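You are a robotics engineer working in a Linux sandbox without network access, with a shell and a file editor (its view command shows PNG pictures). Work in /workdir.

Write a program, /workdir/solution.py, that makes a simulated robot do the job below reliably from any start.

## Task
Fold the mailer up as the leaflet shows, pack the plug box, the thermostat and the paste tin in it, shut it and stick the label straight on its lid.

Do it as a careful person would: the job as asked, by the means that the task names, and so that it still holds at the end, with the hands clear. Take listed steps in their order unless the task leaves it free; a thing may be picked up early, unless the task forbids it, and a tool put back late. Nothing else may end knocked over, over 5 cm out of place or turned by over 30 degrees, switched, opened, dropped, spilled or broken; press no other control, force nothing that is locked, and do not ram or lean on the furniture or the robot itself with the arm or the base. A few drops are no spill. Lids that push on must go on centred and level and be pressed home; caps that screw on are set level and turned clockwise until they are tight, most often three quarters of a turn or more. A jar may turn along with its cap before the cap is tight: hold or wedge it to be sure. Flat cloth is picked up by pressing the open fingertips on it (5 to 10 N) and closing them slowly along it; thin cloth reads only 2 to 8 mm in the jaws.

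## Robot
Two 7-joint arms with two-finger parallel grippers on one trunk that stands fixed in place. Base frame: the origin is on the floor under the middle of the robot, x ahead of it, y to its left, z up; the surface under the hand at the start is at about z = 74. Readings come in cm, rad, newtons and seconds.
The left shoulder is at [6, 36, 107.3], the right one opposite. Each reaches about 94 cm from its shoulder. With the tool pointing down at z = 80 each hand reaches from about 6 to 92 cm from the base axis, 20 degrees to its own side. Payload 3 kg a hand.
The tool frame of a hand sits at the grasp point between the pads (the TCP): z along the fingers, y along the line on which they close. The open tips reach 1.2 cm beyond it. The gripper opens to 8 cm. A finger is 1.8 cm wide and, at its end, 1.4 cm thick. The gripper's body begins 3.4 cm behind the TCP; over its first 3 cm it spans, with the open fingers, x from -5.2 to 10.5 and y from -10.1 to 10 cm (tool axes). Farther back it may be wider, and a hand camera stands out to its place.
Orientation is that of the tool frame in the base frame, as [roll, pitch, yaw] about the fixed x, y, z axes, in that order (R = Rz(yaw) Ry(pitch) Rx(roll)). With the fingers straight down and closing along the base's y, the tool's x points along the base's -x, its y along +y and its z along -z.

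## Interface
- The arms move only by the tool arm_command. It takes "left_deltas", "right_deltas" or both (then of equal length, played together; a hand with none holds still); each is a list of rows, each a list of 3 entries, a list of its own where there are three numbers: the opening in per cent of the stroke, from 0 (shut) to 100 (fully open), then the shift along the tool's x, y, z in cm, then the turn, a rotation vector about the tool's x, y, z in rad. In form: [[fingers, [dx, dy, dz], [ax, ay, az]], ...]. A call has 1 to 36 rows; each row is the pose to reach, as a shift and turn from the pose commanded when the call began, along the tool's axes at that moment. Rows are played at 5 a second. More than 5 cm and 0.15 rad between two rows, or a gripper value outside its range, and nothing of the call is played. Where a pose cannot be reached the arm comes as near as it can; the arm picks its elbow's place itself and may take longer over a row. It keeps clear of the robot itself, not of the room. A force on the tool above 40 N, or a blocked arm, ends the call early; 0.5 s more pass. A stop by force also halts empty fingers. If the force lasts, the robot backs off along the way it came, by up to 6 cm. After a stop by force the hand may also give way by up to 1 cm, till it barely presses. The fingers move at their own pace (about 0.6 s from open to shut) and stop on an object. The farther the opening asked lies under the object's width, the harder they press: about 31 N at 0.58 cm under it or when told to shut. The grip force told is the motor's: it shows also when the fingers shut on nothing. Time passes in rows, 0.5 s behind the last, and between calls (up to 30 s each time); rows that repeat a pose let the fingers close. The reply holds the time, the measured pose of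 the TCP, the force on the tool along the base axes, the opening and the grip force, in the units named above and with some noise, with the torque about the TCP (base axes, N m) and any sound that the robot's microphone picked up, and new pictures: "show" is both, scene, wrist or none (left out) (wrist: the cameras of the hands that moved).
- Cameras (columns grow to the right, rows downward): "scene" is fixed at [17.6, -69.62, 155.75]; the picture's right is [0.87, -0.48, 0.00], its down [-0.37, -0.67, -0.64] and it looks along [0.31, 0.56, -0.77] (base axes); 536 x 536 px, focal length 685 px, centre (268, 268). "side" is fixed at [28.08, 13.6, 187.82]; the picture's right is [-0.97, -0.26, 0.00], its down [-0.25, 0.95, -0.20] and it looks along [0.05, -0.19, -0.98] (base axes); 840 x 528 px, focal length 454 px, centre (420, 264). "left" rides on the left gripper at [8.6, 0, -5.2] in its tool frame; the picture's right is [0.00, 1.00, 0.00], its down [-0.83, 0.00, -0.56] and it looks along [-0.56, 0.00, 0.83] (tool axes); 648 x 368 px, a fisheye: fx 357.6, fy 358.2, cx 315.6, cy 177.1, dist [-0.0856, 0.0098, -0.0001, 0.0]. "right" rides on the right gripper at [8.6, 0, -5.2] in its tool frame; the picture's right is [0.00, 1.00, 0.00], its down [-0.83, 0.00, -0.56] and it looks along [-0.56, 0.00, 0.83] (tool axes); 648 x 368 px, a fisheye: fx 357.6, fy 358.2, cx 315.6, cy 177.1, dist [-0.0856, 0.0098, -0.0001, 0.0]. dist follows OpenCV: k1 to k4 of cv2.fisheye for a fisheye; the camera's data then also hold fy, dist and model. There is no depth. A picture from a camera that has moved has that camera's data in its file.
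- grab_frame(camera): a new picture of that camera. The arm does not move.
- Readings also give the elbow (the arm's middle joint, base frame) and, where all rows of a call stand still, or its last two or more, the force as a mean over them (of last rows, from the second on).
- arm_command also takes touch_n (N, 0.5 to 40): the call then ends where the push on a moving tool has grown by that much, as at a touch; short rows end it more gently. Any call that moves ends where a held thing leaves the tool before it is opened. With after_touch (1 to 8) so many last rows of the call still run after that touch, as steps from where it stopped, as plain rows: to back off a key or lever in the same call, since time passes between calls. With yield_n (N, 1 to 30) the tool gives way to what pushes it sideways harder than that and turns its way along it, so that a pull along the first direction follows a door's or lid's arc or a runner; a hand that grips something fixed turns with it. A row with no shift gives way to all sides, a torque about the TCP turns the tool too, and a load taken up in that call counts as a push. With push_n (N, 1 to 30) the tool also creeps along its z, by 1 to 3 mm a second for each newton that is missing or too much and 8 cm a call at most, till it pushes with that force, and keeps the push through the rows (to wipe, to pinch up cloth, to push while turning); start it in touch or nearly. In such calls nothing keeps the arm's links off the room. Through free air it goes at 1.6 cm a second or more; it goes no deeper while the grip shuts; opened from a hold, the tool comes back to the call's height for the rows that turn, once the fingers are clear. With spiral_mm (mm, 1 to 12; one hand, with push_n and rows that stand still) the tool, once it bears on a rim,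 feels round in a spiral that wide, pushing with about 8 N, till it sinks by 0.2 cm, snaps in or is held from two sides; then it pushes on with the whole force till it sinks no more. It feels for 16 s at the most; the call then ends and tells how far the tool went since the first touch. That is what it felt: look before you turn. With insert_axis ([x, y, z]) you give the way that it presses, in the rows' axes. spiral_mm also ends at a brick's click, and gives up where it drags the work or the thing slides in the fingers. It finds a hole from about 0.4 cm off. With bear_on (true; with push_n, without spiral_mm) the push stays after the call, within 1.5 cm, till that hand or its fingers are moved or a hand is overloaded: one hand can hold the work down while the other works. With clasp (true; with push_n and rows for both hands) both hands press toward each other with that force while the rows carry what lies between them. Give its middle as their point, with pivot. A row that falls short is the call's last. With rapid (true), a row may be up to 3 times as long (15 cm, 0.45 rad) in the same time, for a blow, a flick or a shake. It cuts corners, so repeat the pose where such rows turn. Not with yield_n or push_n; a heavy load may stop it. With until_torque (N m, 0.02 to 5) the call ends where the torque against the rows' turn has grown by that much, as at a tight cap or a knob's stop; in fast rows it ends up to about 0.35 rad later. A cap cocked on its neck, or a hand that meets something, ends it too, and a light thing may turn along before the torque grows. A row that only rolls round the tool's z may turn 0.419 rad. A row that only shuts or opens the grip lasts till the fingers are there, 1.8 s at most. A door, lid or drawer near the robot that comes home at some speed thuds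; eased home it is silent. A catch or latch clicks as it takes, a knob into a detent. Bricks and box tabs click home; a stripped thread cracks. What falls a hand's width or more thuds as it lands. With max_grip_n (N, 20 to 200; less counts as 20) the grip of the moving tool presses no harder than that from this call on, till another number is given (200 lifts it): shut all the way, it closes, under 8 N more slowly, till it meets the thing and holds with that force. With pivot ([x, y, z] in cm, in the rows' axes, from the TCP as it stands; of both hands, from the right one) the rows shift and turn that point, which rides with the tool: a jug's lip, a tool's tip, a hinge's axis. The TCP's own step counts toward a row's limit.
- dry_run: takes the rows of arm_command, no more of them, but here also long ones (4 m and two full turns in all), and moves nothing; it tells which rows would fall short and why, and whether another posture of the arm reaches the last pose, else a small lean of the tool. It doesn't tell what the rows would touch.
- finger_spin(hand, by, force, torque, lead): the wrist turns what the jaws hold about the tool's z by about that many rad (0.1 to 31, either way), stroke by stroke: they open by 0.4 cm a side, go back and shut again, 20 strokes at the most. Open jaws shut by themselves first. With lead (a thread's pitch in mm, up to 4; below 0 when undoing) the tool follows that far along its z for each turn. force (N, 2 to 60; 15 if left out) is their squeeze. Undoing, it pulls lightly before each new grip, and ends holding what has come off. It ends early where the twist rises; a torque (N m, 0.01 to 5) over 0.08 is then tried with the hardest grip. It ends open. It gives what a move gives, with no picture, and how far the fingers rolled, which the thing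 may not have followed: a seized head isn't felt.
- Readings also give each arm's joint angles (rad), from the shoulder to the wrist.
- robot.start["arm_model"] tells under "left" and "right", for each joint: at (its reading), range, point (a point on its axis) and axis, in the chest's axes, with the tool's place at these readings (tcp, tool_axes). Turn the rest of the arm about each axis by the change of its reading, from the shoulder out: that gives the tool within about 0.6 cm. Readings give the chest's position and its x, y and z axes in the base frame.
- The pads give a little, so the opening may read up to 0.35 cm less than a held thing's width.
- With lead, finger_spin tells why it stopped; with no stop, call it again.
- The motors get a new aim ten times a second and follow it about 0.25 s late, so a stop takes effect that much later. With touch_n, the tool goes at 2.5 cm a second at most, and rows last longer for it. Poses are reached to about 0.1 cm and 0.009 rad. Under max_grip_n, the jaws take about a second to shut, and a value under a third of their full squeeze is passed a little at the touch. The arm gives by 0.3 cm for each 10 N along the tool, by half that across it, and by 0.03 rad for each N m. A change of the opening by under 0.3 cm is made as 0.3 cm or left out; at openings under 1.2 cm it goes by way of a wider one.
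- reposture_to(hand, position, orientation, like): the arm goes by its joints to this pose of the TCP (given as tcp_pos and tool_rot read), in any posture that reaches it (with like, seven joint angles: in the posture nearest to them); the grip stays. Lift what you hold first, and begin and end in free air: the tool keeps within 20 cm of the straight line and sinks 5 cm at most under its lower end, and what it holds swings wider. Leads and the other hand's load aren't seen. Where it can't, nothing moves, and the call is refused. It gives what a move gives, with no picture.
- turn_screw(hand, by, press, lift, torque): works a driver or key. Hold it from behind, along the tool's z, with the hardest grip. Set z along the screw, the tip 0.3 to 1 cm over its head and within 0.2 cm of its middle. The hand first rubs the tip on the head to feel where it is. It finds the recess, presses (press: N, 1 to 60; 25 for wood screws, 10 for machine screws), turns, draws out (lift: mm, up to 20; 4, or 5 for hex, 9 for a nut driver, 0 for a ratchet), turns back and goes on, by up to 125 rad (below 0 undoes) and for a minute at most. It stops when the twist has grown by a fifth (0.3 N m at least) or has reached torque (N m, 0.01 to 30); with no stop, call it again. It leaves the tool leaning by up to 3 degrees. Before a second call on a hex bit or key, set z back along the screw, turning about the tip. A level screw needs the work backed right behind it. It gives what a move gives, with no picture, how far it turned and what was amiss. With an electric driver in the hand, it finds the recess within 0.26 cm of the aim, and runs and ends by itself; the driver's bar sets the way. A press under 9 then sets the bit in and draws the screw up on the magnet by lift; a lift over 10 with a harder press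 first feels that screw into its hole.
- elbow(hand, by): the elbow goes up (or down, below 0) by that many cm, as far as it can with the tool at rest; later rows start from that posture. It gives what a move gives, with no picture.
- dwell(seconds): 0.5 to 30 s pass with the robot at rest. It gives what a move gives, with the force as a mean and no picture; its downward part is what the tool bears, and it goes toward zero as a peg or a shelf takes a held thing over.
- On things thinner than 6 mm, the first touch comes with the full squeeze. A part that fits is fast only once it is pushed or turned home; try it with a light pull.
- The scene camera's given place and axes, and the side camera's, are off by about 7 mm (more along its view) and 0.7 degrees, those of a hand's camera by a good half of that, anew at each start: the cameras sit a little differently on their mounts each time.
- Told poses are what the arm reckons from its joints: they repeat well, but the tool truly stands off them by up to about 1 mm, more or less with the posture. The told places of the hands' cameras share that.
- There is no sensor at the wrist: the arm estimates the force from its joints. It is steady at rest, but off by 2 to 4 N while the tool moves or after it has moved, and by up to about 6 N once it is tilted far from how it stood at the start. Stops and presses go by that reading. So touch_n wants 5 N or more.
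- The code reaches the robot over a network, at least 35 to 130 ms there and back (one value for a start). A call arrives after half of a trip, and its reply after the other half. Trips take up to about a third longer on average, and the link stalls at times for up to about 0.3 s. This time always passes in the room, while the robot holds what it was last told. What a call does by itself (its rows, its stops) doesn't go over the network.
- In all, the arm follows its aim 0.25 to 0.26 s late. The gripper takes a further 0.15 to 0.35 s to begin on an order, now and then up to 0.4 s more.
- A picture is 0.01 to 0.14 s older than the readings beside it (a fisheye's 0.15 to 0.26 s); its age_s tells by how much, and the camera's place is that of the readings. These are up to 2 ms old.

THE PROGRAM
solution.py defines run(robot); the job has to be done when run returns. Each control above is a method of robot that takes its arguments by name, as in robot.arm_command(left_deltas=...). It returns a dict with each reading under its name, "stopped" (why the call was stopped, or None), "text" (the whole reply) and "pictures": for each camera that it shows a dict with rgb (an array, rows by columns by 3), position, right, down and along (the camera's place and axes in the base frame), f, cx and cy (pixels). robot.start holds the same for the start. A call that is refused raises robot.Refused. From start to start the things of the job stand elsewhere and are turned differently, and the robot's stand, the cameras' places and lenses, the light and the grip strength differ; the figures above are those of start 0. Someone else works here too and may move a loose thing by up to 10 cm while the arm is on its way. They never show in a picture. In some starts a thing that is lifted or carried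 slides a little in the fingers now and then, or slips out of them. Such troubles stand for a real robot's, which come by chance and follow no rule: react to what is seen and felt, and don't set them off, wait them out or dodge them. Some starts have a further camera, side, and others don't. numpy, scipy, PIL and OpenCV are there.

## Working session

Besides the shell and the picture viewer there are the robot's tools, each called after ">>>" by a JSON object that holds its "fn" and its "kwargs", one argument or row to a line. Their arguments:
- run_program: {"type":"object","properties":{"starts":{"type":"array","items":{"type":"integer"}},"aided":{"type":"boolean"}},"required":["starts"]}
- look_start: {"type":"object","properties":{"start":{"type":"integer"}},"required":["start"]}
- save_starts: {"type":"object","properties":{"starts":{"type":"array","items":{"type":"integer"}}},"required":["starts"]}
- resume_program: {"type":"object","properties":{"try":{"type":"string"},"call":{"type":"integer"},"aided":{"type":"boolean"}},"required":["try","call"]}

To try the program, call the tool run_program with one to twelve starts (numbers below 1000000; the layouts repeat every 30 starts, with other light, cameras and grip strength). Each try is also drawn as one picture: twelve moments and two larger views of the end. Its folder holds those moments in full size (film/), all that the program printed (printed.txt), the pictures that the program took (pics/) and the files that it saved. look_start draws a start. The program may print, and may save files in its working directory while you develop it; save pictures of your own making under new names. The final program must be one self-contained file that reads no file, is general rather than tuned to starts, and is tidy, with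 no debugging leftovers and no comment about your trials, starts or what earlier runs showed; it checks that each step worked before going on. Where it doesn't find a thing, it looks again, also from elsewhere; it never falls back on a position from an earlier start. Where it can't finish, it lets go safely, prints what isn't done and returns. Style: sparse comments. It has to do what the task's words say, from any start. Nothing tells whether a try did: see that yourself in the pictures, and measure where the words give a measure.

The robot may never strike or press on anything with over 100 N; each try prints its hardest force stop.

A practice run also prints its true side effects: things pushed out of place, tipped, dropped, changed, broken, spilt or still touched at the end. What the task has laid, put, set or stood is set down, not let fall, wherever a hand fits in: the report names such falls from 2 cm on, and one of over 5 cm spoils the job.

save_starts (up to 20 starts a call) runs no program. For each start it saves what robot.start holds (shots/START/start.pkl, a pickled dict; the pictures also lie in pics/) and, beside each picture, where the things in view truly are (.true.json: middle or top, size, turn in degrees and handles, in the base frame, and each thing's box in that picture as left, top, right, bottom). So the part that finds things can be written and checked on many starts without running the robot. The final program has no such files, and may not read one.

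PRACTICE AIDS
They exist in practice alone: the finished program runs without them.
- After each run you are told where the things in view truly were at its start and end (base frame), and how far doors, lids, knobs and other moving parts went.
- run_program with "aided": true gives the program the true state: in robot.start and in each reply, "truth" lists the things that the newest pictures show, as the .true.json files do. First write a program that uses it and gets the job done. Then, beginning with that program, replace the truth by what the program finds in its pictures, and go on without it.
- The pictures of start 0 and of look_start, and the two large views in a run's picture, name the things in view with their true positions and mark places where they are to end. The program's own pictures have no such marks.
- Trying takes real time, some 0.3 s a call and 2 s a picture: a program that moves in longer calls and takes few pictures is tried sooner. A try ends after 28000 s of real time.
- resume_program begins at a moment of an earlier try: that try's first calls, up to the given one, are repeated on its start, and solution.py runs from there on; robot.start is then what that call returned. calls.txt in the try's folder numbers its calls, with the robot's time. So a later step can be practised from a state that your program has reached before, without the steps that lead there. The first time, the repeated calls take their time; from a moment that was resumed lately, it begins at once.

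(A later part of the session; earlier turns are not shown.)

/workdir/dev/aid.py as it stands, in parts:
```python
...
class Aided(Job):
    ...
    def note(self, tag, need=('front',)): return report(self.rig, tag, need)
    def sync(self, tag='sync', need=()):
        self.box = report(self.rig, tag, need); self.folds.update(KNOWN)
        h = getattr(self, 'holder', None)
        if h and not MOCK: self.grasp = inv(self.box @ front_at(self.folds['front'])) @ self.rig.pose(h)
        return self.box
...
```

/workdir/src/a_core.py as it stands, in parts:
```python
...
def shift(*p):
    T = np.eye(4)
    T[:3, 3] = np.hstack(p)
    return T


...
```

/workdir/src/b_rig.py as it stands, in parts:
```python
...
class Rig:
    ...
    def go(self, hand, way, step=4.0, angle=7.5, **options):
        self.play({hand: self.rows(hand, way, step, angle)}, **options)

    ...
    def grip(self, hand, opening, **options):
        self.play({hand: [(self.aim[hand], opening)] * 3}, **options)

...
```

```bash
cd /workdir && cat src/a_core.py src/b_rig.py
```

```text
"""Folds a roll-end mailer, packs it, shuts it and labels it. Lengths in cm, fold angles in degrees."""
import re

import cv2
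import numpy as np
from scipy.optimize import least_squares
from scipy.spatial.transform import Rotation

TABLE = 74.0
TIP = 1.22
HANDS = ('left', 'right')
OTHER = {'left': 'right', 'right': 'left'}
SIDE = {'left': -1, 'right': 1}
EX, EY, EZ = np.eye(3)


class Failed(Exception):
    pass


# ---------------------------------------------------------------- geometry

def vec(*a):
    return np.array(a, float)


def unit(v):
    return np.asarray(v, float) / np.linalg.norm(v)


def sin(deg):
    return np.sin(np.radians(deg))


def cos(deg):
    return np.cos(np.radians(deg))


def wrap(deg, period=360):
    return (deg + period / 2) % period - period / 2


def span(a, b, step):
    return np.linspace(a, b, max(1, int(np.ceil(abs(b - a) / step))) + 1)


def rotvec(T):
    return Rotation.from_matrix(T[:3, :3]).as_rotvec()


def shift(*p):
    T = np.eye(4)
    T[:3, 3] = np.hstack(p)
    return T


def turn(axis, deg, about=(0, 0, 0)):
    T = np.eye(4)
    T[:3, :3] = cv2.Rodrigues(unit(axis) * np.radians(deg))[0]
    T[:3, 3] = about - T[:3, :3] @ about
    return T


def inv(T):
    out = np.eye(4)
    out[:3, :3] = T[:3, :3].T
    out[:3, 3] = -T[:3, :3].T @ T[:3, 3]
    return out


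def apply(T, points):
    return np.asarray(points, float) @ T[:3, :3].T + T[:3, 3]


def on_table(x, y, yaw):
    return shift(x, y, TABLE) @ turn(EZ, yaw)


def yaw_of(T):
    return np.degrees(np.arctan2(T[1, 0], T[0, 0]))


def tool(point, z, x, at=(0, 0, 0)):
    """The tool pose with these z and x axes that puts its own point `at` on `point`."""
    z = unit(z)
    x = unit(x - z * np.dot(x, z))
    T = np.eye(4)
    T[:3, :3] = np.column_stack([x, np.cross(z, x), z])
    T[:3, 3] = point - T[:3, :3] @ at
    return T


def between(A, B, step=4.0, angle=8.0):
    """Poses on the straight way from A (left out) to B."""
    r, d = rotvec(inv(A) @ B), B[:3, 3] - A[:3, 3]
    n = max(1, int(np.ceil(max(np.linalg.norm(d) / step, np.degrees(np.linalg.norm(r)) / angle) - 1e-6)))
    out = []
    for k in range(1, n + 1):
        T = shift(d * k / n) @ A
        T[:3, :3] = A[:3, :3] @ cv2.Rodrigues(r * k / n)[0]
        out.append(T)
    return out


def mirrored(T, s):
    """A tool pose for the mailer's right side (s = 1) or its mirror image on the left (s = -1)."""
    return np.diag([s, 1, 1, 1.0]) @ T @ np.diag([1, s, 1, 1.0])


# ---------------------------------------------------------------- the mailer
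# Its frame: origin on the table under the floor's middle, x along the walls with the ears, y toward the lid.

CARD = 0.3
HALF_X, HALF_Y, WALL, LID, TUCK = 9.33, 6.15, 6.5, 11.98, 5.87


def _panels():
    def both(half):
        return half + [(-x, y) for x, y in half[::-1]]

    ear = [(9, 6.5), (14.7, 6.5), (14.7, 10.9), (12, 12.35), (9, 12.4)]
    wing = [(8.22, 12.95), (10.3, 13.35), (12.2, 14.6), (13.5, 16.4), (13.9, 18.3), (13.9, 22), (8.22, 23.9)]
    table = {
        'floor': (None, (0, 0), EX, both([(HALF_X, -HALF_Y), (HALF_X, HALF_Y)])),
        'front': ('floor', (0, -HALF_Y), -EX, both([(9, -12.65), (9, -HALF_Y)])),
        'back': ('floor', (0, HALF_Y), EX, both([(9, HALF_Y), (9, 12.65)])),
        'lid': ('back', (0, 12.65), EX, both([(8.22, 12.65), (8.22, 24.63)])),
        'tuck': ('lid', (0, 24.63), EX, both([(7.8, 24.63), (7.8, 28.3), (7.2, 29.8), (5.7, 30.5)])),
    }
    for side, s in SIDE.items():
        for name, parent, x, outline in (
                ('front ear', 'front', 9, [(x, -y) for x, y in ear]),
                ('back ear', 'back', 9, ear),
                ('wing', 'lid', 8.22, wing),
                ('outer', 'floor', HALF_X, [(HALF_X, -6.15), (15.83, -6.15), (15.83, 6.15), (HALF_X, 6.15)]),
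                ('top', side + ' outer', 15.83, [(15.83, -6.15), (16.52, -6.15), (16.52, 6.15), (15.83, 6.15)]),
                ('inner', side + ' top', 16.52, [(16.52, -5.8), (22.9, -5.8), (22.9, 5.8), (16.52, 5.8)])):
            table[f'{side} {name}'] = (parent, (s * x, 0), -s * EY, [(s * x, y) for x, y in outline])
    return {name: (parent, vec(*hinge, CARD / 2), axis, np.array([(x, y, CARD / 2) for x, y in outline]))
            for name, (parent, hinge, axis, outline) in table.items()}


PANELS = _panels()


def panel_frames(folds):
    """For each panel the motion that takes it from the flat blank to its folded place."""
    frames = {None: np.eye(4)}
    for name, (parent, hinge, axis, _) in PANELS.items():
        frames[name] = frames[parent] @ turn(axis, folds.get(name, 0), hinge)
    del frames[None]
    return frames


# ---------------------------------------------------------------- the arms

class Arm:
    """Kinematics of one arm, to tell beforehand which ways it can go."""

    def __init__(self, start, hand):
        model = start['arm_model'][hand]
        chest = shift(start['chest position'])
        chest[:3, :3] = np.array(start['chest axes']).T
        self.q0 = np.array(model['at'])
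        self.low, self.high = np.array(model['range']).T
        self.points = apply(chest, model['point'])
        self.axes = np.array(model['axis']) @ chest[:3, :3].T
        self.tool0 = chest @ shift(model['tcp'])
        self.tool0[:3, :3] = chest[:3, :3] @ np.array(model['tool_axes']).T
        self.inward = SIDE[hand] * np.sign(self.axes[5, 1])

    def forward(self, q):
        T, points, axes = np.eye(4), np.empty((7, 3)), np.empty((7, 3))
        for i in range(7):
            points[i], axes[i] = apply(T, self.points[i]), T[:3, :3] @ self.axes[i]
            T = T @ turn(self.axes[i], np.degrees(q[i] - self.q0[i]), self.points[i])
        return T @ self.tool0, points, axes

    def solve(self, goal, q):
        """Joint angles near q that reach the goal, or None."""
        low, high = self.low + 0.04, self.high - 0.04
        for _ in range(25):
            T, points, axes = self.forward(q)
            error = np.r_[(goal[:3, 3] - T[:3, 3]) / 30, rotvec(goal @ inv(T))]
            if np.abs(error).max() < 0.002:
                return q
            J = np.vstack([np.cross(axes, T[:3, 3] - points).T / 30, axes.T])
            free = np.ones(7)
            for _ in range(2):
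                Jf = J * free
                step = Jf.T @ np.linalg.solve(Jf @ Jf.T + 1e-3 * np.eye(6), error)
                free = free * ~((q + step < low) | (q + step > high))
            q = np.clip(q + step * min(1, 0.3 / (np.abs(step).max() + 1e-9)), low, high)
        return None

    def follow(self, poses, q):
        """Joint angles along a dense way, or None."""
        out = []
        for T in poses:
            q = self.solve(T, q)
            if q is None:
                return None
            out.append(q)
        return out

    def balls(self, q):
        """Spheres (x, y, z, r) round the arm, from the elbow to the flange."""
        T, points, axes = self.forward(q)
        elbow, wrist, cover = points[3], points[4], axes[5] * self.inward
        ahead = unit(np.sign(axes[4] @ (wrist - elbow)) * axes[4])
        out = [(*elbow, 8.5), (*(elbow + points[1]) / 2, 8)]
        out += [(*(wrist - ahead * d), 6.2) for d in (0, 20, 26, 32, 38)]
        out += [(*(wrist - ahead * d + cover * c), 5) for d, c in ((0, 7.5), (7, 8), (14, 6.5), (20, 4))]
        out += [(*apply(T, (0, 0, -d)), 5) for d in (13, 17, 21, 25)]
        return np.array(out)


def hand_boxes(opening):
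    """Boxes (low corner, high corner) round the gripper in its tool frame; the fingers come first."""
    g = opening / 25
    fingers = [((-0.9, g, -0.55), (0.9, g + 1.45, TIP)), ((-1.05, g, -1.5), (1.05, g + 2.05, -0.55)),
               ((-1.05, g, -3.4), (1.05, g + 2.65, -1.5))]
    fingers += [((a[0], -b[1], a[2]), (b[0], -a[1], b[2])) for a, b in fingers]
    return np.array(fingers + [((-2, -10.2, -5), (2, 10.2, -3.4)), ((-3.1, -10.2, -10.4), (3.1, 10.2, -5)),
                               ((-5.2, -1.5, -9), (-2, 1.5, -5.3)), ((7, -1.4, -7.6), (10.5, 1.4, -4)),
                               ((3, -0.7, -9.6), (7.5, 0.7, -6.6))])


def box_points(boxes, gap):
    out = []
    for low, high in boxes:
        grid = np.stack(np.meshgrid(*[span(a, b, gap) for a, b in zip(low, high)]), -1).reshape(-1, 3)
        out.append(grid[((grid == low) | (grid == high)).any(1)])
    return np.vstack(out)


def box_distance(points, boxes):
    """Signed distance of each point from the nearest box."""
    d = np.maximum(boxes[:, 0] - points[:, None], points[:, None] - boxes[:, 1])
    return (np.linalg.norm(np.maximum(d, 0), axis=2) + np.minimum(d.max(2), 0)).min(1)


def leaning(azimuth, lean, spin):
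    """The tool's turn when it leans toward that azimuth; at spin 0 its camera is on top."""
    d = vec(cos(azimuth), sin(azimuth), 0)
    return tool(vec(0, 0, 0), -d * sin(lean) - EZ * cos(lean), -d * cos(lean) + EZ * sin(lean)) @ turn(EZ, spin)


def outer_face(name, gap=0.25):
    outline = PANELS[name][3][:, :2].astype(np.float32)
    grid = np.stack(np.meshgrid(*map(span, outline.min(0), outline.max(0), (gap, gap))), -1).reshape(-1, 2)
    return np.array([(x, y, 0) for x, y in grid if cv2.pointPolygonTest(outline, (float(x), float(y)), True) > -0.01])


FACES = {name: outer_face(name) for name in PANELS}


def against(R, name, point, folds):
    """The tool, turned by R, with its shut fingers just touching a panel's outer face, their tip over that point."""
    F = panel_frames(folds)[name]
    face, fingers = apply(F, FACES[name]), hand_boxes(0)[:6]
    T = shift(apply(F, (*point, -7))) @ R @ shift(0, 0, -TIP)
    for _ in range(16):
        T = shift(F[:3, 2] * box_distance(apply(inv(T), face), fingers).min()) @ T
    return T


# ---------------------------------------------------------------- moving

class Stopped(Failed):
    pass


def upright(T):
    """The nearest pose with the fingers straight down."""
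    axis = np.cross(T[:3, 2], -EZ)
    if np.linalg.norm(axis) < 1e-4:
        return T.copy()
    return turn(axis, np.degrees(np.arccos(np.clip(-T[2, 2], -1, 1))), T[:3, 3]) @ T


def raised(T, z):
    return shift(0, 0, max(0, z - T[2, 3])) @ T


def back_off(T, d):
    return T @ shift(0, 0, -d)


def dense(start, poses, step=4.0, angle=7.5):
    out = [start]
    for T in poses:
        out += between(out[-1], T, step, angle)
    return out[1:]


class Rig:
    """The robot with absolute poses (4 x 4, base frame) in place of its relative rows."""

    def __init__(self, robot):
        self.robot, self.reply = robot, robot.start
        self.arms = {h: Arm(robot.start, h) for h in HANDS}
        self.aim = {h: self.pose(h) for h in HANDS}
        self.strained = set()
        self.opening = {h: 100.0 if self.width(h) > 7.5 else 12.5 * self.width(h) for h in HANDS}

    def pose(self, hand):
        T = shift(self.reply[hand + '_tcp_pos'])
        T[:3, :3] = Rotation.from_euler('xyz', self.reply[hand + '_tool_rot']).as_matrix()
        return T

    def joints(self, hand):
        return np.array(self.reply[hand + '_joint angles'])

    def width(self, hand):
        return self.reply[hand + '_grip_width']

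    def force(self, hand):
        return np.array(self.reply[hand + '_wrist_force'])

    def picture(self, camera):
        return self.robot.grab_frame(camera=camera)['pictures'][camera]

    def wait(self, seconds):
        self.reply = self.robot.dwell(seconds=seconds)

    def play(self, rows, **options):
        """Plays rows (pose, opening) of one hand or both, in as few calls as may be."""
        count = max(map(len, rows.values()))
        rows = {h: r + r[-1:] * (count - len(r)) for h, r in rows.items()}
        done = 0
        while done < count:
            local = {h: [(inv(self.aim[h]) @ T, g) for T, g in r[done:done + 36]] for h, r in rows.items()}
            n = min(next((i for i, (D, _) in enumerate(r) if i and np.trace(D) < 1.8), len(r)) for r in local.values())
            deltas = {h + '_deltas': [[float(g), D[:3, 3].tolist(), rotvec(D).tolist()] for D, g in r[:n]]
                      for h, r in local.items()}
            self.reply = self.robot.arm_command(**deltas, **options)
            relaxed = re.search(r'row (\d+) \((\w+) hand\): the held thing left', self.reply['stopped'] or '')
            if relaxed and self.width(relaxed[2]) > CARD / 2:
                done += min(n, max(1, int(relaxed[1]) - 1))
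                self.aim = {h: self.pose(h) for h in HANDS}
                rows = {h: self.rows(h, r[min(done, count - 1):]) for h, r in rows.items()}
                return self.play(rows, **options)
            done += n
            for h, r in rows.items():
                self.aim[h], self.opening[h] = r[done - 1]
            short = next((line for line in self.reply['text'].splitlines() if 'short' in line), None)
            if 'push_n' in options:
                self.strained |= set(rows)
            if self.reply['stopped'] or short or 'push_n' in options:
                for h in HANDS if self.reply['stopped'] else rows:
                    self.aim[h] = self.pose(h)
            if self.reply['stopped'] or short:
                raise Stopped(self.reply['stopped'] or short)

    def rows(self, hand, way, step=4.0, angle=7.5):
        """A way is a list of poses or of (pose, opening); the opening changes evenly toward each."""
        out = [(self.aim[hand], self.opening[hand])]
        for goal in way:
            T0, g0 = out[-1]
            T, g = goal if isinstance(goal, tuple) else (goal, g0)
            poses = between(T0, T, step, angle)
            out += [(P, g0 + (g - g0) * (k + 1) / len(poses)) for k, P in enumerate(poses)]
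        return out[1:]

    def go(self, hand, way, step=4.0, angle=7.5, **options):
        self.play({hand: self.rows(hand, way, step, angle)}, **options)

    def touch(self, hand, way, step, force=5):
        """Goes along the way till the hand meets something, and tells whether it did."""
        try:
            self.go(hand, way, step, touch_n=force)
        except Stopped as stop:
            if 'changed by' not in str(stop):
                raise
            return True
        return False

    def push(self, hand, way, force, direction, step=4.0, **options):
        self.go(hand, way, step, push_n=force, insert_axis=(direction @ self.aim[hand][:3, :3]).tolist(), **options)

    def insist(self, action):
        """Repeats a move that a brief jolt has stopped."""
        for _ in range(3):
            try:
                return action()
            except Stopped:
                pass
        return action()

    def grip(self, hand, opening, **options):
        self.play({hand: [(self.aim[hand], opening)] * 3}, **options)

    def settle(self, hand, T, tolerance=0.03):
        """Takes out what the arm's own control leaves of the way to a pose."""
        for _ in range(4):
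            error = T[:3, 3] - self.pose(hand)[:3, 3]
            if np.abs(error).max() < tolerance:
                return
            self.go(hand, [shift(np.clip(0.9 * error, -0.3, 0.3)) @ self.aim[hand]], step=0.15)

    def bear(self, hand, force):
        """Presses straight down, and keeps pressing while the other hand works."""
        self.insist(lambda: self.push(hand, [self.aim[hand]] * 10, force, -EZ, bear_on=True))

    def relax(self, hand):
        """Lifts a hand that has pressed: only in free air does its reading tell where the robot is aiming it."""
        if hand in self.strained:
            self.go(hand, [shift(0, 0, 3) @ self.aim[hand]], step=1)
            self.aim[hand] = self.pose(hand)
            self.strained.remove(hand)

    def route(self, hand, way, height, start=None):
        """A way over `height` to the first pose from which the arm can go on through the rest, and its joints."""
        T0, q0 = start or (self.aim[hand], self.joints(hand))
        A, B = upright(raised(T0, height)), upright(raised(way[0], height))
        near = wrap(yaw_of(B) - yaw_of(A))
        for swing in (near, near - 360 * np.sign(near)):
            over = [shift(t * (B[:3, 3] - A[:3, 3])) @ turn(EZ, t * swing, A[:3, 3]) @ A for t in span(0, 1, 0.25)]
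            lead = [raised(T0, min(height, T0[2, 3] + 8))] + over + [raised(way[0], min(height, way[0][2, 3] + 8)), way[0]]
            joints = self.arms[hand].follow(dense(T0, lead + list(way[1:]), 8, 15), q0)
            if joints is not None:
                return lead, joints
        return None

    def travel(self, hand, way, height, opening=None):
        """Goes to the first pose of a way, in a posture that suits the rest of it."""
        self.relax(hand)
        found = self.route(hand, way, height)
        if found is None:
            raise Failed(f'the {hand} arm cannot reach there')
        lead = found[0]
        self.go(hand, lead[:1] + [(T, self.opening[hand] if opening is None else opening) for T in lead[1:]], step=4.8)

    def rest(self, hand):
        """Takes a hand up and out of the other's way."""
        self.travel(hand, [tool(vec(42, -42 * SIDE[hand], TABLE + 34), -EZ, -EX)], TABLE + 30)
```

```bash
cd /workdir && cat src/d_job.py dev/aid.py dev/h5.py dev/h6.py
```

```text
# ---------------------------------------------------------------- the job

def pinch(hand, x=7.4, lean=10):
    """The tool pose that holds the flat front wall by its edge, in the mailer's frame."""
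    return mirrored(tool(vec(x, -HALF_Y - 5.9, CARD / 2), vec(-sin(lean), cos(lean), 0), EX), SIDE[hand])


def front_at(angle):
    return turn(-EX, angle, PANELS['front'][1])


def lifter(x, y, z, lean, flip):
    """Shut fingers, the lower edge of their flat back at this point of a flap's frame."""
    T = tool(vec(x, y, z), vec(0, sin(lean), -cos(lean)), flip * EX)
    return T @ shift(0, -np.sign(T[1, 1]) * 1.3, -TIP)


def presser(x, y, azimuth):
    """Fingertips on the flat card, the hand leaning over toward its camera."""
    d = vec(cos(azimuth), sin(azimuth), 0)
    return tool(vec(x, y, CARD), -d * sin(20) - EZ * cos(20), d, at=(0.9, 0, TIP))


def fork(x, y, z, lean, opening, finger=1):
    """Fingers side by side along x, leaning outward, with the end of the outer (1) or inner (-1) pad at that point."""
    return tool(vec(x, y, z), vec(-sin(lean), 0, -cos(lean)), -EY, at=(0, -finger * opening / 25, TIP)), opening


def scoop(hinge, length, y, angle, lean, opening, swing=0, lap=1.3):
    """The fork with its outer pad under the edge of a panel that stands at this angle."""
    edge = vec(hinge, y, CARD / 2) + length * vec(cos(angle), 0, sin(angle)) + CARD / 2 * vec(sin(angle), 0, -cos(angle))
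    along = max(angle, 90 - lean)
    tip = edge - lap * vec(cos(along), 0, sin(along))
    return turn(EZ, swing, tip) @ fork(*tip, lean, opening)[0], opening


def side_scoop(angle, y=0):
    return scoop(HALF_X, 13.57, y, angle, np.interp(angle, (60, 88), (40, 30)), np.interp(angle, (60, 88), (100, 55)))


def curl(finger, y, keys):
    """The fork's way with one fingertip on the inner wall, through keys of the three folds, lean, opening, reach and aside."""
    keys, way = np.array(keys, float), []
    for t in span(0, len(keys) - 1, 1 / 6):
        outer, top, inner, lean, opening, reach, aside = (np.interp(t, range(len(keys)), k) for k in keys.T)
        F = panel_frames({'right outer': outer, 'right top': top, 'right inner': inner})['right inner']
        pad = apply(F, (16.52 + reach, y, 0))
        pad -= F[:3, 2] * max(0, 1.45 * finger * vec(cos(lean), 0, -sin(lean)) @ F[:3, 2])
        way.append((turn(EZ, aside, pad) @ turn(EX, aside, pad) @ fork(*pad, lean, opening, finger)[0], opening))
    return way


def back_ear_pinch(angle):
    """The tool on the back ear while the back wall stands at this angle."""
    F = panel_frames({'back': angle, 'right back ear': np.interp(angle, (40, 70), (82, 92))})['right back ear']
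    lean, normal = max(30 - angle, -13), F[:3, 2]
    z = vec(0, -sin(lean), -cos(lean))
    z -= normal * (z @ normal)
    return tool(apply(F, (13.0, 11.0, CARD / 2)), z, np.cross(normal, z)), 0


ITEMS = {'thermostat': (2.2, 5.1), 'paste tin': (1.8, 4.85), 'plug box': (1.7, 4.5)}


class Job:
    def __init__(self, robot):
        self.rig = Rig(robot)
        self.box = np.eye(4)
        self.folds = dict.fromkeys(PANELS, 0.0)

    def hold_down(self, hand, T, force, opening):
        rig = self.rig
        rig.travel(hand, [shift(0, 0, 5) @ T, T], 90, opening)
        rig.go(hand, [shift(0, 0, 0.6) @ T], step=1.5)
        rig.insist(lambda: rig.go(hand, [shift(0, 0, -0.15) @ T], step=0.08))
        rig.bear(hand, force)

    def raise_flap(self, hand, H, length, x, flip):
        """Presses the fingers' back against a flap's edge and takes it up by friction.

        A first low lift leaves the edge off the table, so that the second one holds it higher on the fingers."""
        rig, ahead = self.rig, H[:3, 1]

        def at(y, z, lean=0):
            return H @ lifter(x, y, z, lean, flip)

        def tip():
            return apply(inv(H) @ rig.pose(hand) @ inv(lifter(0, 0, 0, 0, flip)), (0, 0, 0))[1:]

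        def lift(edge, low, first, last, leaning):
            rig.go(hand, [at(edge - 0.6, low + 0.4)], step=0.5)
            rig.go(hand, [at(edge - 0.5, low)], step=0.05)
            if not rig.touch(hand, [at(edge + 0.7, low)], 0.05):
                return None
            rig.push(hand, [at(tip()[0], low - 0.12)], 8, ahead, step=0.04)
            edge, z = tip()
            way = [at(edge + length * (cos(first) - cos(a)), z + length * (sin(a) - sin(first)), leaning * (a - first))
                   for a in span(first, last, 3)[1:]]
            rig.push(hand, way + way[-1:] * 15, 8, ahead)
            self.note(last)
            return edge if (rig.pose(hand)[:3, 3] - way[-1][:3, 3]) @ ahead < 0.6 else None

        edge = -length
        for stage in ((0.02, 0, 27, 0), (0.25, 8, 47, 0.4)):
            for _ in range(6):
                rig.insist(lambda: rig.go(hand, [at(edge - 0.8, tip()[1] + 0.3)], step=0.5))
                try:
                    found = lift(edge, *stage)
                except Stopped:
                    found = None
                    rig.bear(OTHER[hand], 25)
                if found is not None:
                    edge = found
                    break
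            else:
                raise Failed('could not lift the edge of the blank')
        edge += length * cos(8)
        rig.go(hand, [at(edge - 3.5, 4.4, 17), at(edge - 2.0, 5.0, 18)], step=0.4)
        self.note('70')
        rig.wait(3)
        rig.go(hand, [at(edge - 3.5, 4.4, 17), at(-6.5, 4.6, 17), at(-7, 8, 17)], step=1)

    def pick(self, name, hand, height):
        """Takes an item from the table and returns the tool's pose in the item's frame."""
        rig = self.rig
        for _ in range(4):
            item = self.find_item(name)
            G = item @ tool(vec(0, 0, height), -EZ, -EX)
            rig.travel(hand, [back_off(G, 7), G], 90, 100)
            try:
                rig.go(hand, [G], step=0.5, touch_n=12)
                rig.grip(hand, 0)
            except Stopped:
                pass
            if abs(rig.width(hand) - ITEMS[name][1]) < 0.3:
                return inv(item) @ G
            rig.grip(hand, 100)
            rig.go(hand, [back_off(G, 7)])
        raise Failed(f'could not take the {name}')

    def park(self, name, x, y):
        rig = self.rig
        grasp = self.pick(name, 'left', ITEMS[name][0])
        P = on_table(x, y, 0) @ shift(0, 0, 0.1) @ grasp
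        rig.go('left', [back_off(rig.aim['left'], 8), back_off(P, 8), back_off(P, 1)])
        rig.go('left', [P], step=0.3)
        rig.grip('left', 100)
        rig.go('left', [back_off(P, 8)])

    def take_front(self, hand, x, angle=74):
        """Raises the front wall between the open fingers and pinches it, while the other hand holds the mailer."""
        rig = self.rig
        G = pinch(hand, x, 0)
        P = self.box @ front_at(angle) @ G
        first = min(self.folds['front'] - 8, angle)
        way = []
        for a in span(first, angle, 4):
            edge = apply(self.box @ front_at(a), (x, -HALF_Y - WALL, 0))
            way.append(tool(edge, P[:3, 2], P[:3, 0], at=(0, 2.4 * SIDE[hand], -0.6)))
        before = shift(-1.2 * self.box[:3, 1]) @ way[0]
        rig.travel(hand, [back_off(before, 5)] + way, 92, 60)
        rig.go(hand, [before], step=1)
        rig.go(hand, way + [(P, 8)], step=0.4)
        rig.grip(hand, 0)
        if not 0.12 < rig.width(hand) < 0.5:
            raise Failed('the front wall is not in the fingers')
        self.holder, self.grasp, self.folds['front'] = hand, G, angle

    def bend_front(self, angle):
        self.rig.go(self.holder, [self.front_pose(a) for a in span(self.folds['front'], angle, 4)])
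        self.folds['front'] = angle

    def front_pose(self, angle, box=None):
        return (self.box if box is None else box) @ front_at(angle) @ self.grasp

    def placed(self, hand, way):
        """A way given for the mailer's right side, on this hand's side of it in the base frame."""
        return [(self.box @ mirrored(T, SIDE[hand]), opening) for T, opening in way]

    def set_front(self):
        """Bends the front wall right over and holds it there, so that it stays nearly upright afterwards."""
        rig, hand, other = self.rig, self.holder, OTHER[self.holder]
        x = abs(self.grasp[0, 3])

        def pushing(angle):
            point = apply(front_at(angle), (x, -HALF_Y - 5.3, 0))
            return tool(point, vec(-sin(10), 0, -cos(10)), EX, at=(0, 1.2, TIP)), 30

        self.bend_front(90)
        self.hold_down(other, self.box @ mirrored(presser(8.6, 3.5, 60), SIDE[other]), 20, 0)
        rig.go(hand, self.placed(hand, [pushing(90)]), step=0.2)
        rig.go(hand, self.placed(hand, map(pushing, span(90, 147, 3))))
        self.note('over')
        rig.wait(8)
        rig.go(hand, self.placed(hand, map(pushing, span(147, 72, 6))))
        self.note('free')
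        self.grasp, self.folds['front'] = pinch(hand), 84
        rig.go(hand, [(self.front_pose(84), 20)], step=0.3)
        rig.grip(hand, 0)
        rig.rest(other)

    def fold_front_ear(self, hand):
        rig, way = self.rig, []
        self.bend_front(90)
        for angle in span(-12, 143, 6):
            R = leaning(-10, np.interp(angle, (-12, 139), (20, 28)), np.interp(angle, (-12, 139), (-100, -90)))
            way.append((against(R, 'right front ear', (13.4, -10.3), {'front': 90, 'right front ear': angle}), 0))
        way = self.placed(hand, way)
        above = shift(0, 0, 7) @ way[0][0]
        rig.travel(hand, [above] + [T for T, _ in way], 92, 0)
        rig.go(hand, way, step=1)
        self.note('ear', [hand + ' front ear'])
        rig.wait(5)
        rig.go(hand, way[:-14:-1])
        rig.go(hand, [shift(0, 0, 7) @ rig.aim[hand]])
        self.folds[hand + ' front ear'] = 81

    def scoop_up(self, hand, way, height, name):
        """Lifts the mailer's front, gets a finger under the edge at which the way begins, and goes along the way."""
        rig, way = self.rig, self.placed(hand, way)
        outside = shift(3 * SIDE[hand] * self.box[:3, 0]) @ way[0][0]
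        rig.travel(hand, [shift(0, 0, 6) @ outside, outside] + [T for T, _ in way], 92, 100)
        down = rig.aim[self.holder]
        rig.go(self.holder, [shift(0, 0, height) @ self.front_pose(84)], step=1)
        self.note('tilted', [name])
        rig.go(hand, [outside], step=1.5)
        rig.go(hand, way[:1], step=0.6)
        rig.go(self.holder, [down], step=0.6)
        self.note('under', [name])
        rig.go(hand, way[:8], step=1)
        self.note('mid', [name])
        rig.go(hand, way[7:], step=1)
        self.note('up', [name])
        return way

    def fold_back_ear(self, hand):
        way = [scoop(9, 5.7, 9.4, a, np.interp(a, (50, 139), (40, 20)), np.interp(a, (50, 110), (100, 40)),
                     np.interp(a, (30, 80), (12, 0))) for a in span(23, 140, 6)]
        way = self.scoop_up(hand, way, 7, hand + ' back ear')
        self.rig.wait(5)
        self.rig.go(hand, way[:-14:-1])
        self.rig.go(hand, [shift(0, 0, 5) @ self.rig.aim[hand]])
        self.folds[hand + ' back ear'] = 81

    def lift_side(self, hand):
        way = self.scoop_up(hand, [side_scoop(a) for a in span(9.5, 65, 5)], 4.5, hand + ' outer')
        self.rig.go(hand, way[:1:-1])
        self.rig.go(hand, [shift(2 * SIDE[hand] * self.box[:3, 0]) @ self.rig.aim[hand]])
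        self.folds[hand + ' outer'] = 25

    def change_hands(self):
        rig, old, new = self.rig, self.holder, OTHER[self.holder]
        self.bend_front(82)
        rig.grip(old, 30)
        rig.go(old, [back_off(rig.aim[old], 5)])
        rig.rest(old)
        self.holder, self.grasp = new, pinch(new)
        P = self.front_pose(82)
        rig.travel(new, [back_off(P, 5), P], 92, 35)
        rig.go(new, [P], step=1)
        rig.grip(new, 0)

    def slide(self, box):
        way = [shift(0, 0, 0.5) @ B for B in [self.box] + between(self.box, box, 1.5, 3)] + [box]
        self.rig.go(self.holder, [self.front_pose(self.folds['front'], B) for B in way])
        self.box = box

    def let_go(self, hand, opening=30):
        self.rig.grip(hand, opening)
        self.rig.go(hand, [back_off(self.rig.aim[hand], 6)], step=1.5)

    def raise_back(self, hand):
        """Pulls the back wall up by its ear, which turns between the pads."""
        rig = self.rig
        way = self.placed(hand, map(back_ear_pinch, span(0, 90, 3)))
        G = way[0][0]
        rig.travel(hand, [back_off(G, 5)] + [T for T, _ in way], 92, 35)
        rig.go(hand, [G], step=1)
        rig.grip(hand, 0, max_grip_n=22)
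        rig.go(hand, way[:21])
        self.note('60', ['back', 'front'])
        level = [shift(0, 0, way[20][0][2, 3] - T[2, 3]) @ T for T, _ in way[20:]]
        rig.push(hand, level + level[-1:] * 8, 20, -EZ, bear_on=True)
        self.folds['back'] = 90
        self.note('up', ['back', 'front'])

    def pin_walls(self, hand):
        """Sinks astride the front wall: one finger keeps it upright, the palm's far end holds the back wall's ear down."""
        def astride(z):
            pad = vec(7.5, -HALF_Y - 0.25, z)
            return turn(EZ, -11, pad) @ turn(EX, -4, pad) @ tool(pad, -EZ, EX, at=(0, 1.2, 0)), 30

        self.rig.go(hand, self.placed(hand, [astride(6), astride(4.3)]), step=0.5)
        self.rig.bear(hand, 25)
        self.holder = None
        self.note('pinned', ['back', 'front'])

    def roll_side(self, hand):
        rig, N = self.rig, [hand + ' outer', hand + ' top', hand + ' inner', 'front', 'back']
        outward = SIDE[hand] * self.box[:3, 0]
        way = self.placed(hand, [side_scoop(a, -1) for a in span(9.5, 88, 5)])
        outside = shift(2.5 * outward) @ way[0][0]
        rig.travel(hand, [shift(0, 0, 8) @ outside, outside] + [T for T, _ in way], 96, 100)
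        self.note('outside', N)
        rig.go(hand, [outside] + way, step=1)
        self.note('88', N)
        rig.wait(3)
        rig.go(hand, [(shift(14 * outward + 3 * EZ) @ rig.aim[hand], 0)], step=2)
        self.sync('raised', N)
        way = self.placed(hand, curl(-1, -1, [
            (40, 3, 3, 40, 0, 3.4, 0), (70, 5, 5, 35, 0, 3.4, 0), (91, 20, 8, 32, 30, 3.4, 0), (91, 55, 10, 28, 80, 3.5, 0), (91, 85, 12, 24, 85, 3.8, 0),
            (91, 92, 25, 18, 72, 4.1, 0), (91, 95, 42, 10, 58, 4.3, 0), (91, 92, 62, 3, 40, 4.1, 0), (91, 85, 90, 0, 22, 3.8, 0)]))
        rig.go(hand, [shift(3 * outward) @ way[0][0]])
        rig.go(hand, way[:19], step=1)
        self.note(3, N)
        rig.go(hand, way[18:37], step=1)
        self.note(6, N)
        rig.go(hand, way[36:43], step=1)
        self.note(7, N)
        rig.go(hand, way[42:], step=1)
        self.note(8, N)
        rig.grip(hand, 0, max_grip_n=200)
        self.note('shut', N)


# ---------------------------------------------------------------- dev aids
np.set_printoptions(suppress=True, precision=2, linewidth=200)
NAMES = {'front': 'front wall', 'back': 'back wall', 'lid': 'lid', 'tuck': 'tuck flap'}
for _s in HANDS:
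    NAMES.update({f'{_s} {a}': f'{_s} {b}' for a, b in (('front ear', 'front ear'), ('back ear', 'back ear'), ('wing', 'lid wing'), ('outer', 'outer wall'), ('top', 'wall top'), ('inner', 'inner wall'))})
SOUNDS = []; LAST = {}; QUIET = []
_play = Rig.play
def _heard(self, *a, **k):
    try: return _play(self, *a, **k)
    finally: SOUNDS.extend(' <%s>' % x[:70] for x in self.reply['text'].splitlines() if re.search('sound|click|hear|thud', x))
Rig.play = _heard
KNOWN = {}; MOCK = False
def truth(rig, cams=('side',), need=()):
    T = {}
    for c in list(cams) + ['scene', 'left', 'right']:
        if c not in cams and 'mailer' in T and all('mailer ' + NAMES.get(n, '') in T or n in T for n in need): break
        for t in rig.robot.grab_frame(camera=c)['truth']: T.setdefault(t['name'], t)
    return T
def true_box(T):
    m = T['mailer']; yaw = m['yaw']; v = 0
    for n in ('front', 'back', 'left outer', 'right outer'):
        t = T.get('mailer ' + NAMES[n])
        if t: v += complex(*t['axis'][:2]) / complex(*PANELS[n][2][:2])
    if v: yaw = np.degrees(np.angle(v))
    return on_table(*m['centre'][:2], yaw)
def true_folds(T):
    return {n: T['mailer ' + k]['now'] for n, k in NAMES.items() if 'mailer ' + k in T}
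def report(rig, tag, need=(), cams=('side',), box=None):
    T = truth(rig, cams, need); B = true_box(T); f = true_folds(T); KNOWN.update(f)
    ab = lambda n: ''.join(w[0] for w in n.split()).upper() if ' ' in n else n
    s = '%s: box %s %.1f z%.2f t%s |' % (tag, B[:2, 3], yaw_of(B), T['mailer']['centre'][2] - 74.15, T['mailer']['tilt'])
    s += ' '.join('%s=%.0f' % (ab(n), a) for n, a in f.items() if abs(a - LAST.get(n, 0)) > 1.5 or n in need); LAST.update({n: a for n, a in f.items() if abs(a - LAST.get(n, 0)) > 1.5})
    s += ''.join(' z%s=%.1f' % (ab(n), T['mailer ' + NAMES[n]]['centre'][2] - 74.15) for n in need if 'mailer ' + NAMES[n] in T and tag == 'tilted')
    for h in HANDS:
        p = apply(inv(B), rig.pose(h)[:3, 3])
        if np.linalg.norm(p) < 33 and h not in QUIET: s += ' | %s %s F%s w%.2f' % (h[0], p, np.round(rig.force(h) @ B[:3, :3]).astype(int), rig.width(h))
    print(s + ''.join(SOUNDS)); SOUNDS.clear(); return B
CAMERA = tool(vec(8.6, 0, -5.2), vec(-.56, 0, .83), EY)
def eye(at, target, down):
    a = unit(np.array(target, float) - at); return tool(np.array(at, float), a, np.cross(down, a)) @ inv(CAMERA)
class Aided(Job):
    def __init__(self, robot):
        global JOB
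        JOB = self; Job.__init__(self, robot); self.rig.strained = {h for h in HANDS if np.linalg.norm(self.rig.force(h)) > 9}
        if not MOCK: __import__('pickle').dump({k: v for k, v in robot.start.items() if k != 'pictures'}, open('resume.pkl', 'wb'))
    def note(self, tag, need=('front',)): return report(self.rig, tag, need)
    def sync(self, tag='sync', need=()):
        self.box = report(self.rig, tag, need); self.folds.update(KNOWN)
        h = getattr(self, 'holder', None)
        if h and not MOCK: self.grasp = inv(self.box @ front_at(self.folds['front'])) @ self.rig.pose(h)
        return self.box
def insist(f):
    for k in range(5):
        try: return f()
        except Stopped as e: print('insist', str(e)[:60])
def _find_item(self, name):
    t = truth(self.rig, ('side',), [name])[name]
    return on_table(*t['centre'][:2], wrap(t['yaw'], 180) if name == 'plug box' else 0)
Aided.find_item = _find_item
def _regain(self, hand, need=('front',)):
    B = self.sync('resume', need); self.rig.opening[hand] = 0; self.holder = hand; self.grasp = inv(B @ front_at(self.folds['front'])) @ self.rig.pose(hand)
Aided.regain = _regain

def run(robot):
    J = Aided(robot); rig = J.rig; J.regain('left'); rig.opening['right'] = 0
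    J.pin_walls('left'); print(np.degrees(rotvec(inv(J.box @ turn(EZ, 11) @ tool(vec(0, 0, 0), -EZ, -EX)) @ rig.pose('left'))))
    J.let_go('right'); J.sync('free', ['front', 'back', 'right back ear', 'left back ear'])
    if J.folds['back'] < 80: return
    J.roll_side('right')
    J.let_go('right', 70); J.sync('done', ['front', 'back', 'right inner'])

def run(robot):
    J = Aided(robot); rig = J.rig; N = ['right outer', 'right top', 'right inner', 'front', 'back']
    J.sync('resume', N); rig.opening['right'] = 0; h = 'right'; out = J.box[:3, 0]
    rig.grip(h, 28); J.note('open', N)
    rig.go(h, [shift(0, 0, TABLE + 3.65 - rig.pose(h)[2, 3]) @ rig.aim[h]], step=0.2); J.note('low', N)
    rig.grip(h, 0); J.note('shut', N)
    for k in range(3):
        if rig.width(h) < 1.1: break
        rig.go(h, [shift(0.2 * out) @ rig.aim[h]], step=0.05); J.note('out', N)
    rig.grip(h, 70); J.note('open', N)
```

>>> {"fn": "resume_program", "kwargs": {
  "try": "070_start15",
  "call": 225,
  "aided": true
}}

```text
start 15: the program ran to its end; ended at 442 s after 12 calls; force stops 0; side effects: order box front is still touched; order box left back ear is still touched; picture: runs/071_start15/film.png
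truly, at the start (base frame, cm): mailer middle [54.0, -5.3, 74.1], turned -83.0 degrees; plug box middle [47.8, 32.7, 74.9], turned -22.0 degrees; mailer inside top [54.4, -5.3, 74.3], turned -83.0 degrees; thermostat middle [82.0, 23.6, 76.2], turned 160.0 degrees; paste tin middle [58.5, 25.8, 75.2], turned 167.0 degrees; label middle [64.7, -35.7, 81.5], turned -121.0 degrees; label feeder middle [66.9, -37.0, 77.7], turned -121.0 degrees; mailer left inner wall middle [51.6, 14.3, 74.1], turned to 0.0 degrees (shut 90.0, open 0.0); mailer right inner wall middle [56.4, -24.9, 74.1], turned to 0.0 degrees (shut 90.0, open 0.0); mailer right wall top middle [56.0, -21.4, 74.1], turned to 0.0 degrees (shut 90.0, open 0.0); mailer right outer wall middle [55.5, -17.8, 74.1], turned to 0.0 degrees (shut 90.0, open 0.0); mailer right back ear middle [64.6, -15.9, 74.1], turned to 0.0 degrees (shut 90.0, open 0.0); mailer left wall top middle [52.1, 10.8, 74.1], turned to 0.0 degrees (shut 90.0, open 0.0); mailer left outer wall middle [52.5, 7.2, 74.1], turned to 0.0 degrees (shut 90.0, open 0.0); mailer right front ear middle [46.2, -18.1, 74.1], turned to -0.0 degrees (shut 90.0, open 0.0); mailer right lid wing middle [73.9, -13.6, 74.1], turned to 0.0 degrees (shut 90.0, open 0.0)
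truly, at the end (base frame, cm): mailer middle [52.5, 7.0, 74.1], turned -93.0 degrees; plug box middle [46.0, 54.0, 74.9], turned 0.0 degrees; thermostat middle [66.0, 54.0, 76.2], turned 160.0 degrees; paste tin middle [57.0, 54.0, 75.2], turned 167.0 degrees; label middle [64.7, -35.7, 81.5], turned -121.0 degrees; mailer right inner wall middle [52.0, -1.6, 77.6], turned to 100.8 degrees (shut 90.0, open 0.0); mailer right outer wall middle [52.0, -2.3, 77.4], turned to 89.7 degrees (shut 90.0, open 0.0); mailer right front ear middle [48.4, -1.8, 77.4], turned to 89.5 degrees (shut 90.0, open 0.0); mailer left front ear middle [49.4, 16.7, 77.4], turned to 78.3 degrees (shut 90.0, open 0.0); mailer right wall top middle [52.0, -2.0, 80.7], turned to 78.5 degrees (shut 90.0, open 0.0); mailer front wall middle [46.2, 7.4, 77.4], turned to 87.0 degrees (shut 90.0, open 0.0); mailer left outer wall middle [53.2, 19.4, 75.2], turned to 18.2 degrees (shut 90.0, open 0.0); mailer left back ear middle [56.6, 16.2, 77.4], turned to 80.8 degrees (shut 90.0, open 0.0); mailer left wall top middle [53.4, 22.8, 76.3], turned to 1.0 degrees (shut 90.0, open 0.0); mailer back wall middle [58.8, 6.6, 77.4], turned to 87.6 degrees (shut 90.0, open 0.0); mailer right lid wing middle [58.5, -4.0, 86.7], turned to 0.3 degrees (shut 90.0, open 0.0)
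truly, parts that move: mailer left inner wall turns from 90 (shut) to 0 (open) degrees: 0 at the start, 0 to 1.1 on the way, 1.1 at the end; mailer right inner wall turns from 90 (shut) to 0 (open) degrees: 0 at the start, 0 to 109.1 on the way, 100.8 at the end; mailer right wall top turns from 90 (shut) to 0 (open) degrees: 0 at the start, 0 to 99.2 on the way, 78.5 at the end; mailer right outer wall turns from 90 (shut) to 0 (open) degrees: 0 at the start, 0 to 90.3 on the way, 89.7 at the end; mailer right back ear turns from 90 (shut) to 0 (open) degrees: 0 at the start, 0 to 92.1 on the way, 89.7 at the end; mailer left wall top turns from 90 (shut) to 0 (open) degrees: 0 at the start, 0 to 1.1 on the way, 1 at the end; mailer left outer wall turns from 90 (shut) to 0 (open) degrees: 0 at the start, 0 to 18.2 on the way, 18.2 at the end; mailer right front ear turns from 90 (shut) to 0 (open) degrees: -0 at the start, -0 to 89.9 on the way, 89.5 at the end
resume: box [52.5  7. ] -93.4 z-0.05 t0 |front=87 back=88 LFE=78 LBE=81 LO=18 RFE=90 RBE=90 RO=90 RT=75 RI=96 | l [-7.09 -5.56  3.14] F[ 1 -4 26] w2.40 | r [ 8.74 -1.04  4.29] F[-2 -4  4] w1.49
open: box [52.5  7. ] -93.4 z-0.05 t0 |front=87 back=88 RO=89 RT=75 RI=91 | l [-7.09 -5.55  3.14] F[ 1 -4 26] w2.40 | r [ 8.84 -1.04  4.33] F[-2 -2  1] w2.26
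low: box [52.5  7. ] -93.4 z-0.05 t0 |front=87 back=88 RO=89 RT=82 RI=86 | l [-7.09 -5.55  3.14] F[ 1 -4 26] w2.40 | r [ 8.73 -1.    3.48] F[-4 -1  2] w2.26
shut: box [52.5  7. ] -93.4 z-0.05 t0 |front=87 back=88 RO=90 RT=71 RI=109 | l [-7.12 -5.55  3.14] F[ 0 -4 26] w2.40 | r [ 8.97 -0.97  3.59] F[4 0 6] w0.91
open: box [52.5  7. ] -93.4 z-0.05 t0 |front=87 back=88 RO=90 RT=78 RI=101 | l [-7.13 -5.55  3.14] F[ 0 -3 26] w2.40 | r [ 9.01 -0.95  3.61] F[-1 -1  1] w5.63
```

```bash
cd /workdir && ls runs/071_start15 runs/071_start15/film && grep -v grab runs/071_start15/calls.txt | tail -12 | cut -c1-400
```

```text
runs/071_start15:
calls.txt
film
film.png
pics
printed.txt
resume.pkl
solution.py

runs/071_start15/film:
00_380s.png
01_380s.png
02_405s.png
03_405s.png
04_405s.png
05_429s.png
06_429s.png
07_433s.png
08_433s.png
09_433s.png
10_442s.png
11_442s.png
207 410.7 s dwell
208 412.9 s arm_command
213 414.9 s arm_command
214 420.9 s arm_command
219 425.6 s arm_command
221 428.7 s arm_command
223 430.8 s arm_command
225 432.9 s arm_command
230 435.8 s arm_command
232 437.2 s arm_command
234 438.9 s arm_command
236 441.8 s arm_command
```

View /workdir/runs/071_start15/film.png

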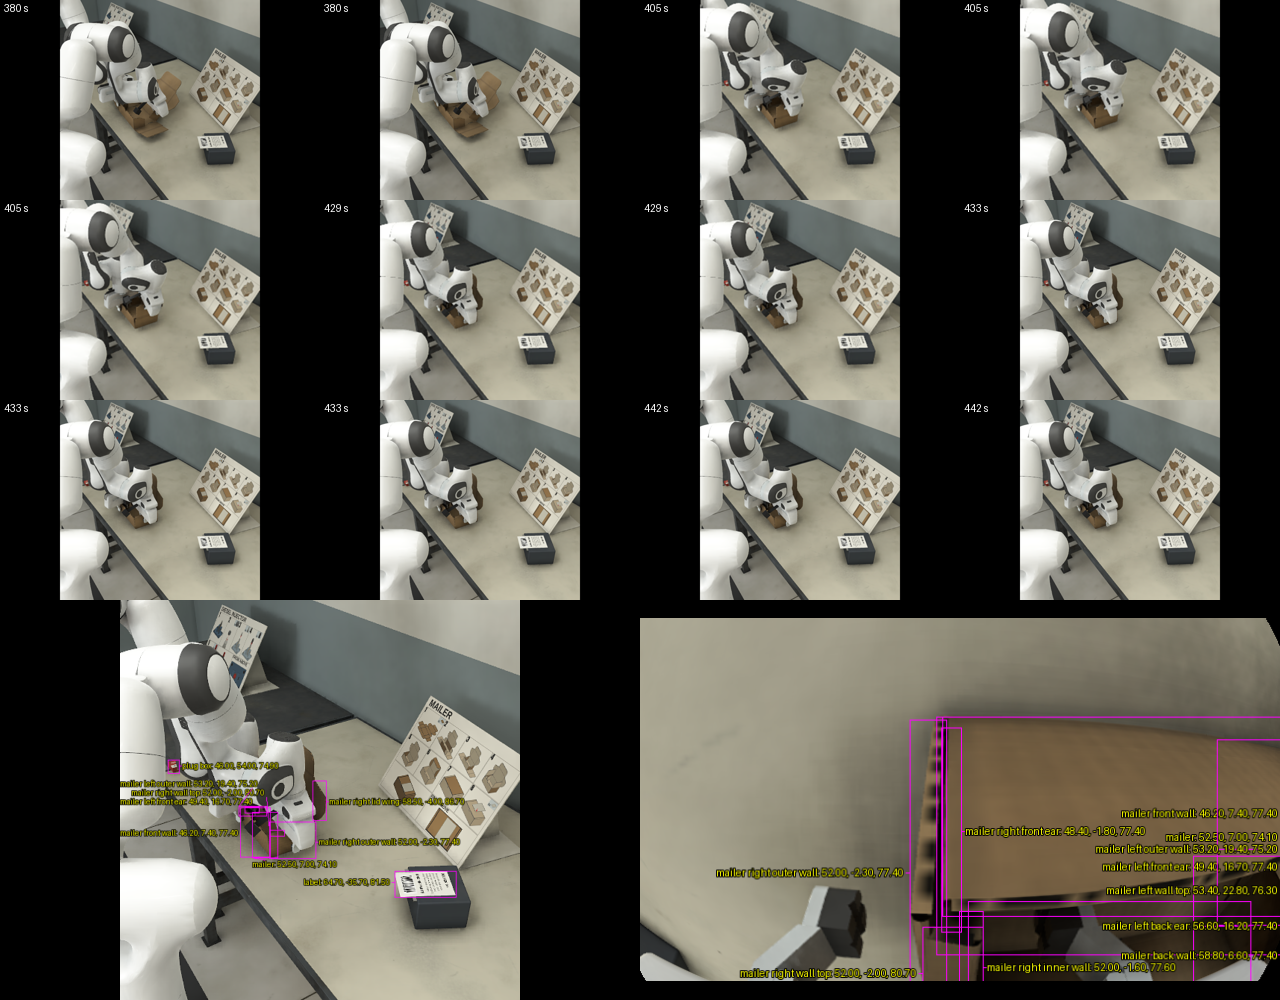

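```bash
cd /workdir && cat > dev/h6.py <<'E'

def run(robot):
    J = Aided(robot); rig = J.rig; N = ['right outer', 'right top', 'right inner', 'front', 'back']
    J.sync('resume', N); rig.opening['right'] = 28; h = 'right'; out = J.box[:3, 0]
    rig.grip(h, 0); print(rig.reply['text']); J.note('shut', N)
    rig.grip(h, 20); J.note('open', N)
    for k in range(4):
        rig.go(h, [shift(0, 0, -0.2) @ rig.aim[h]], step=0.05); J.note('down', N)
    print(rig.reply['text'][:200])
    rig.go(h, [shift(0, 0, 2) @ rig.aim[h]], step=0.5); J.note('up', N)
E
./mk h6
```

```text
(no output)
```

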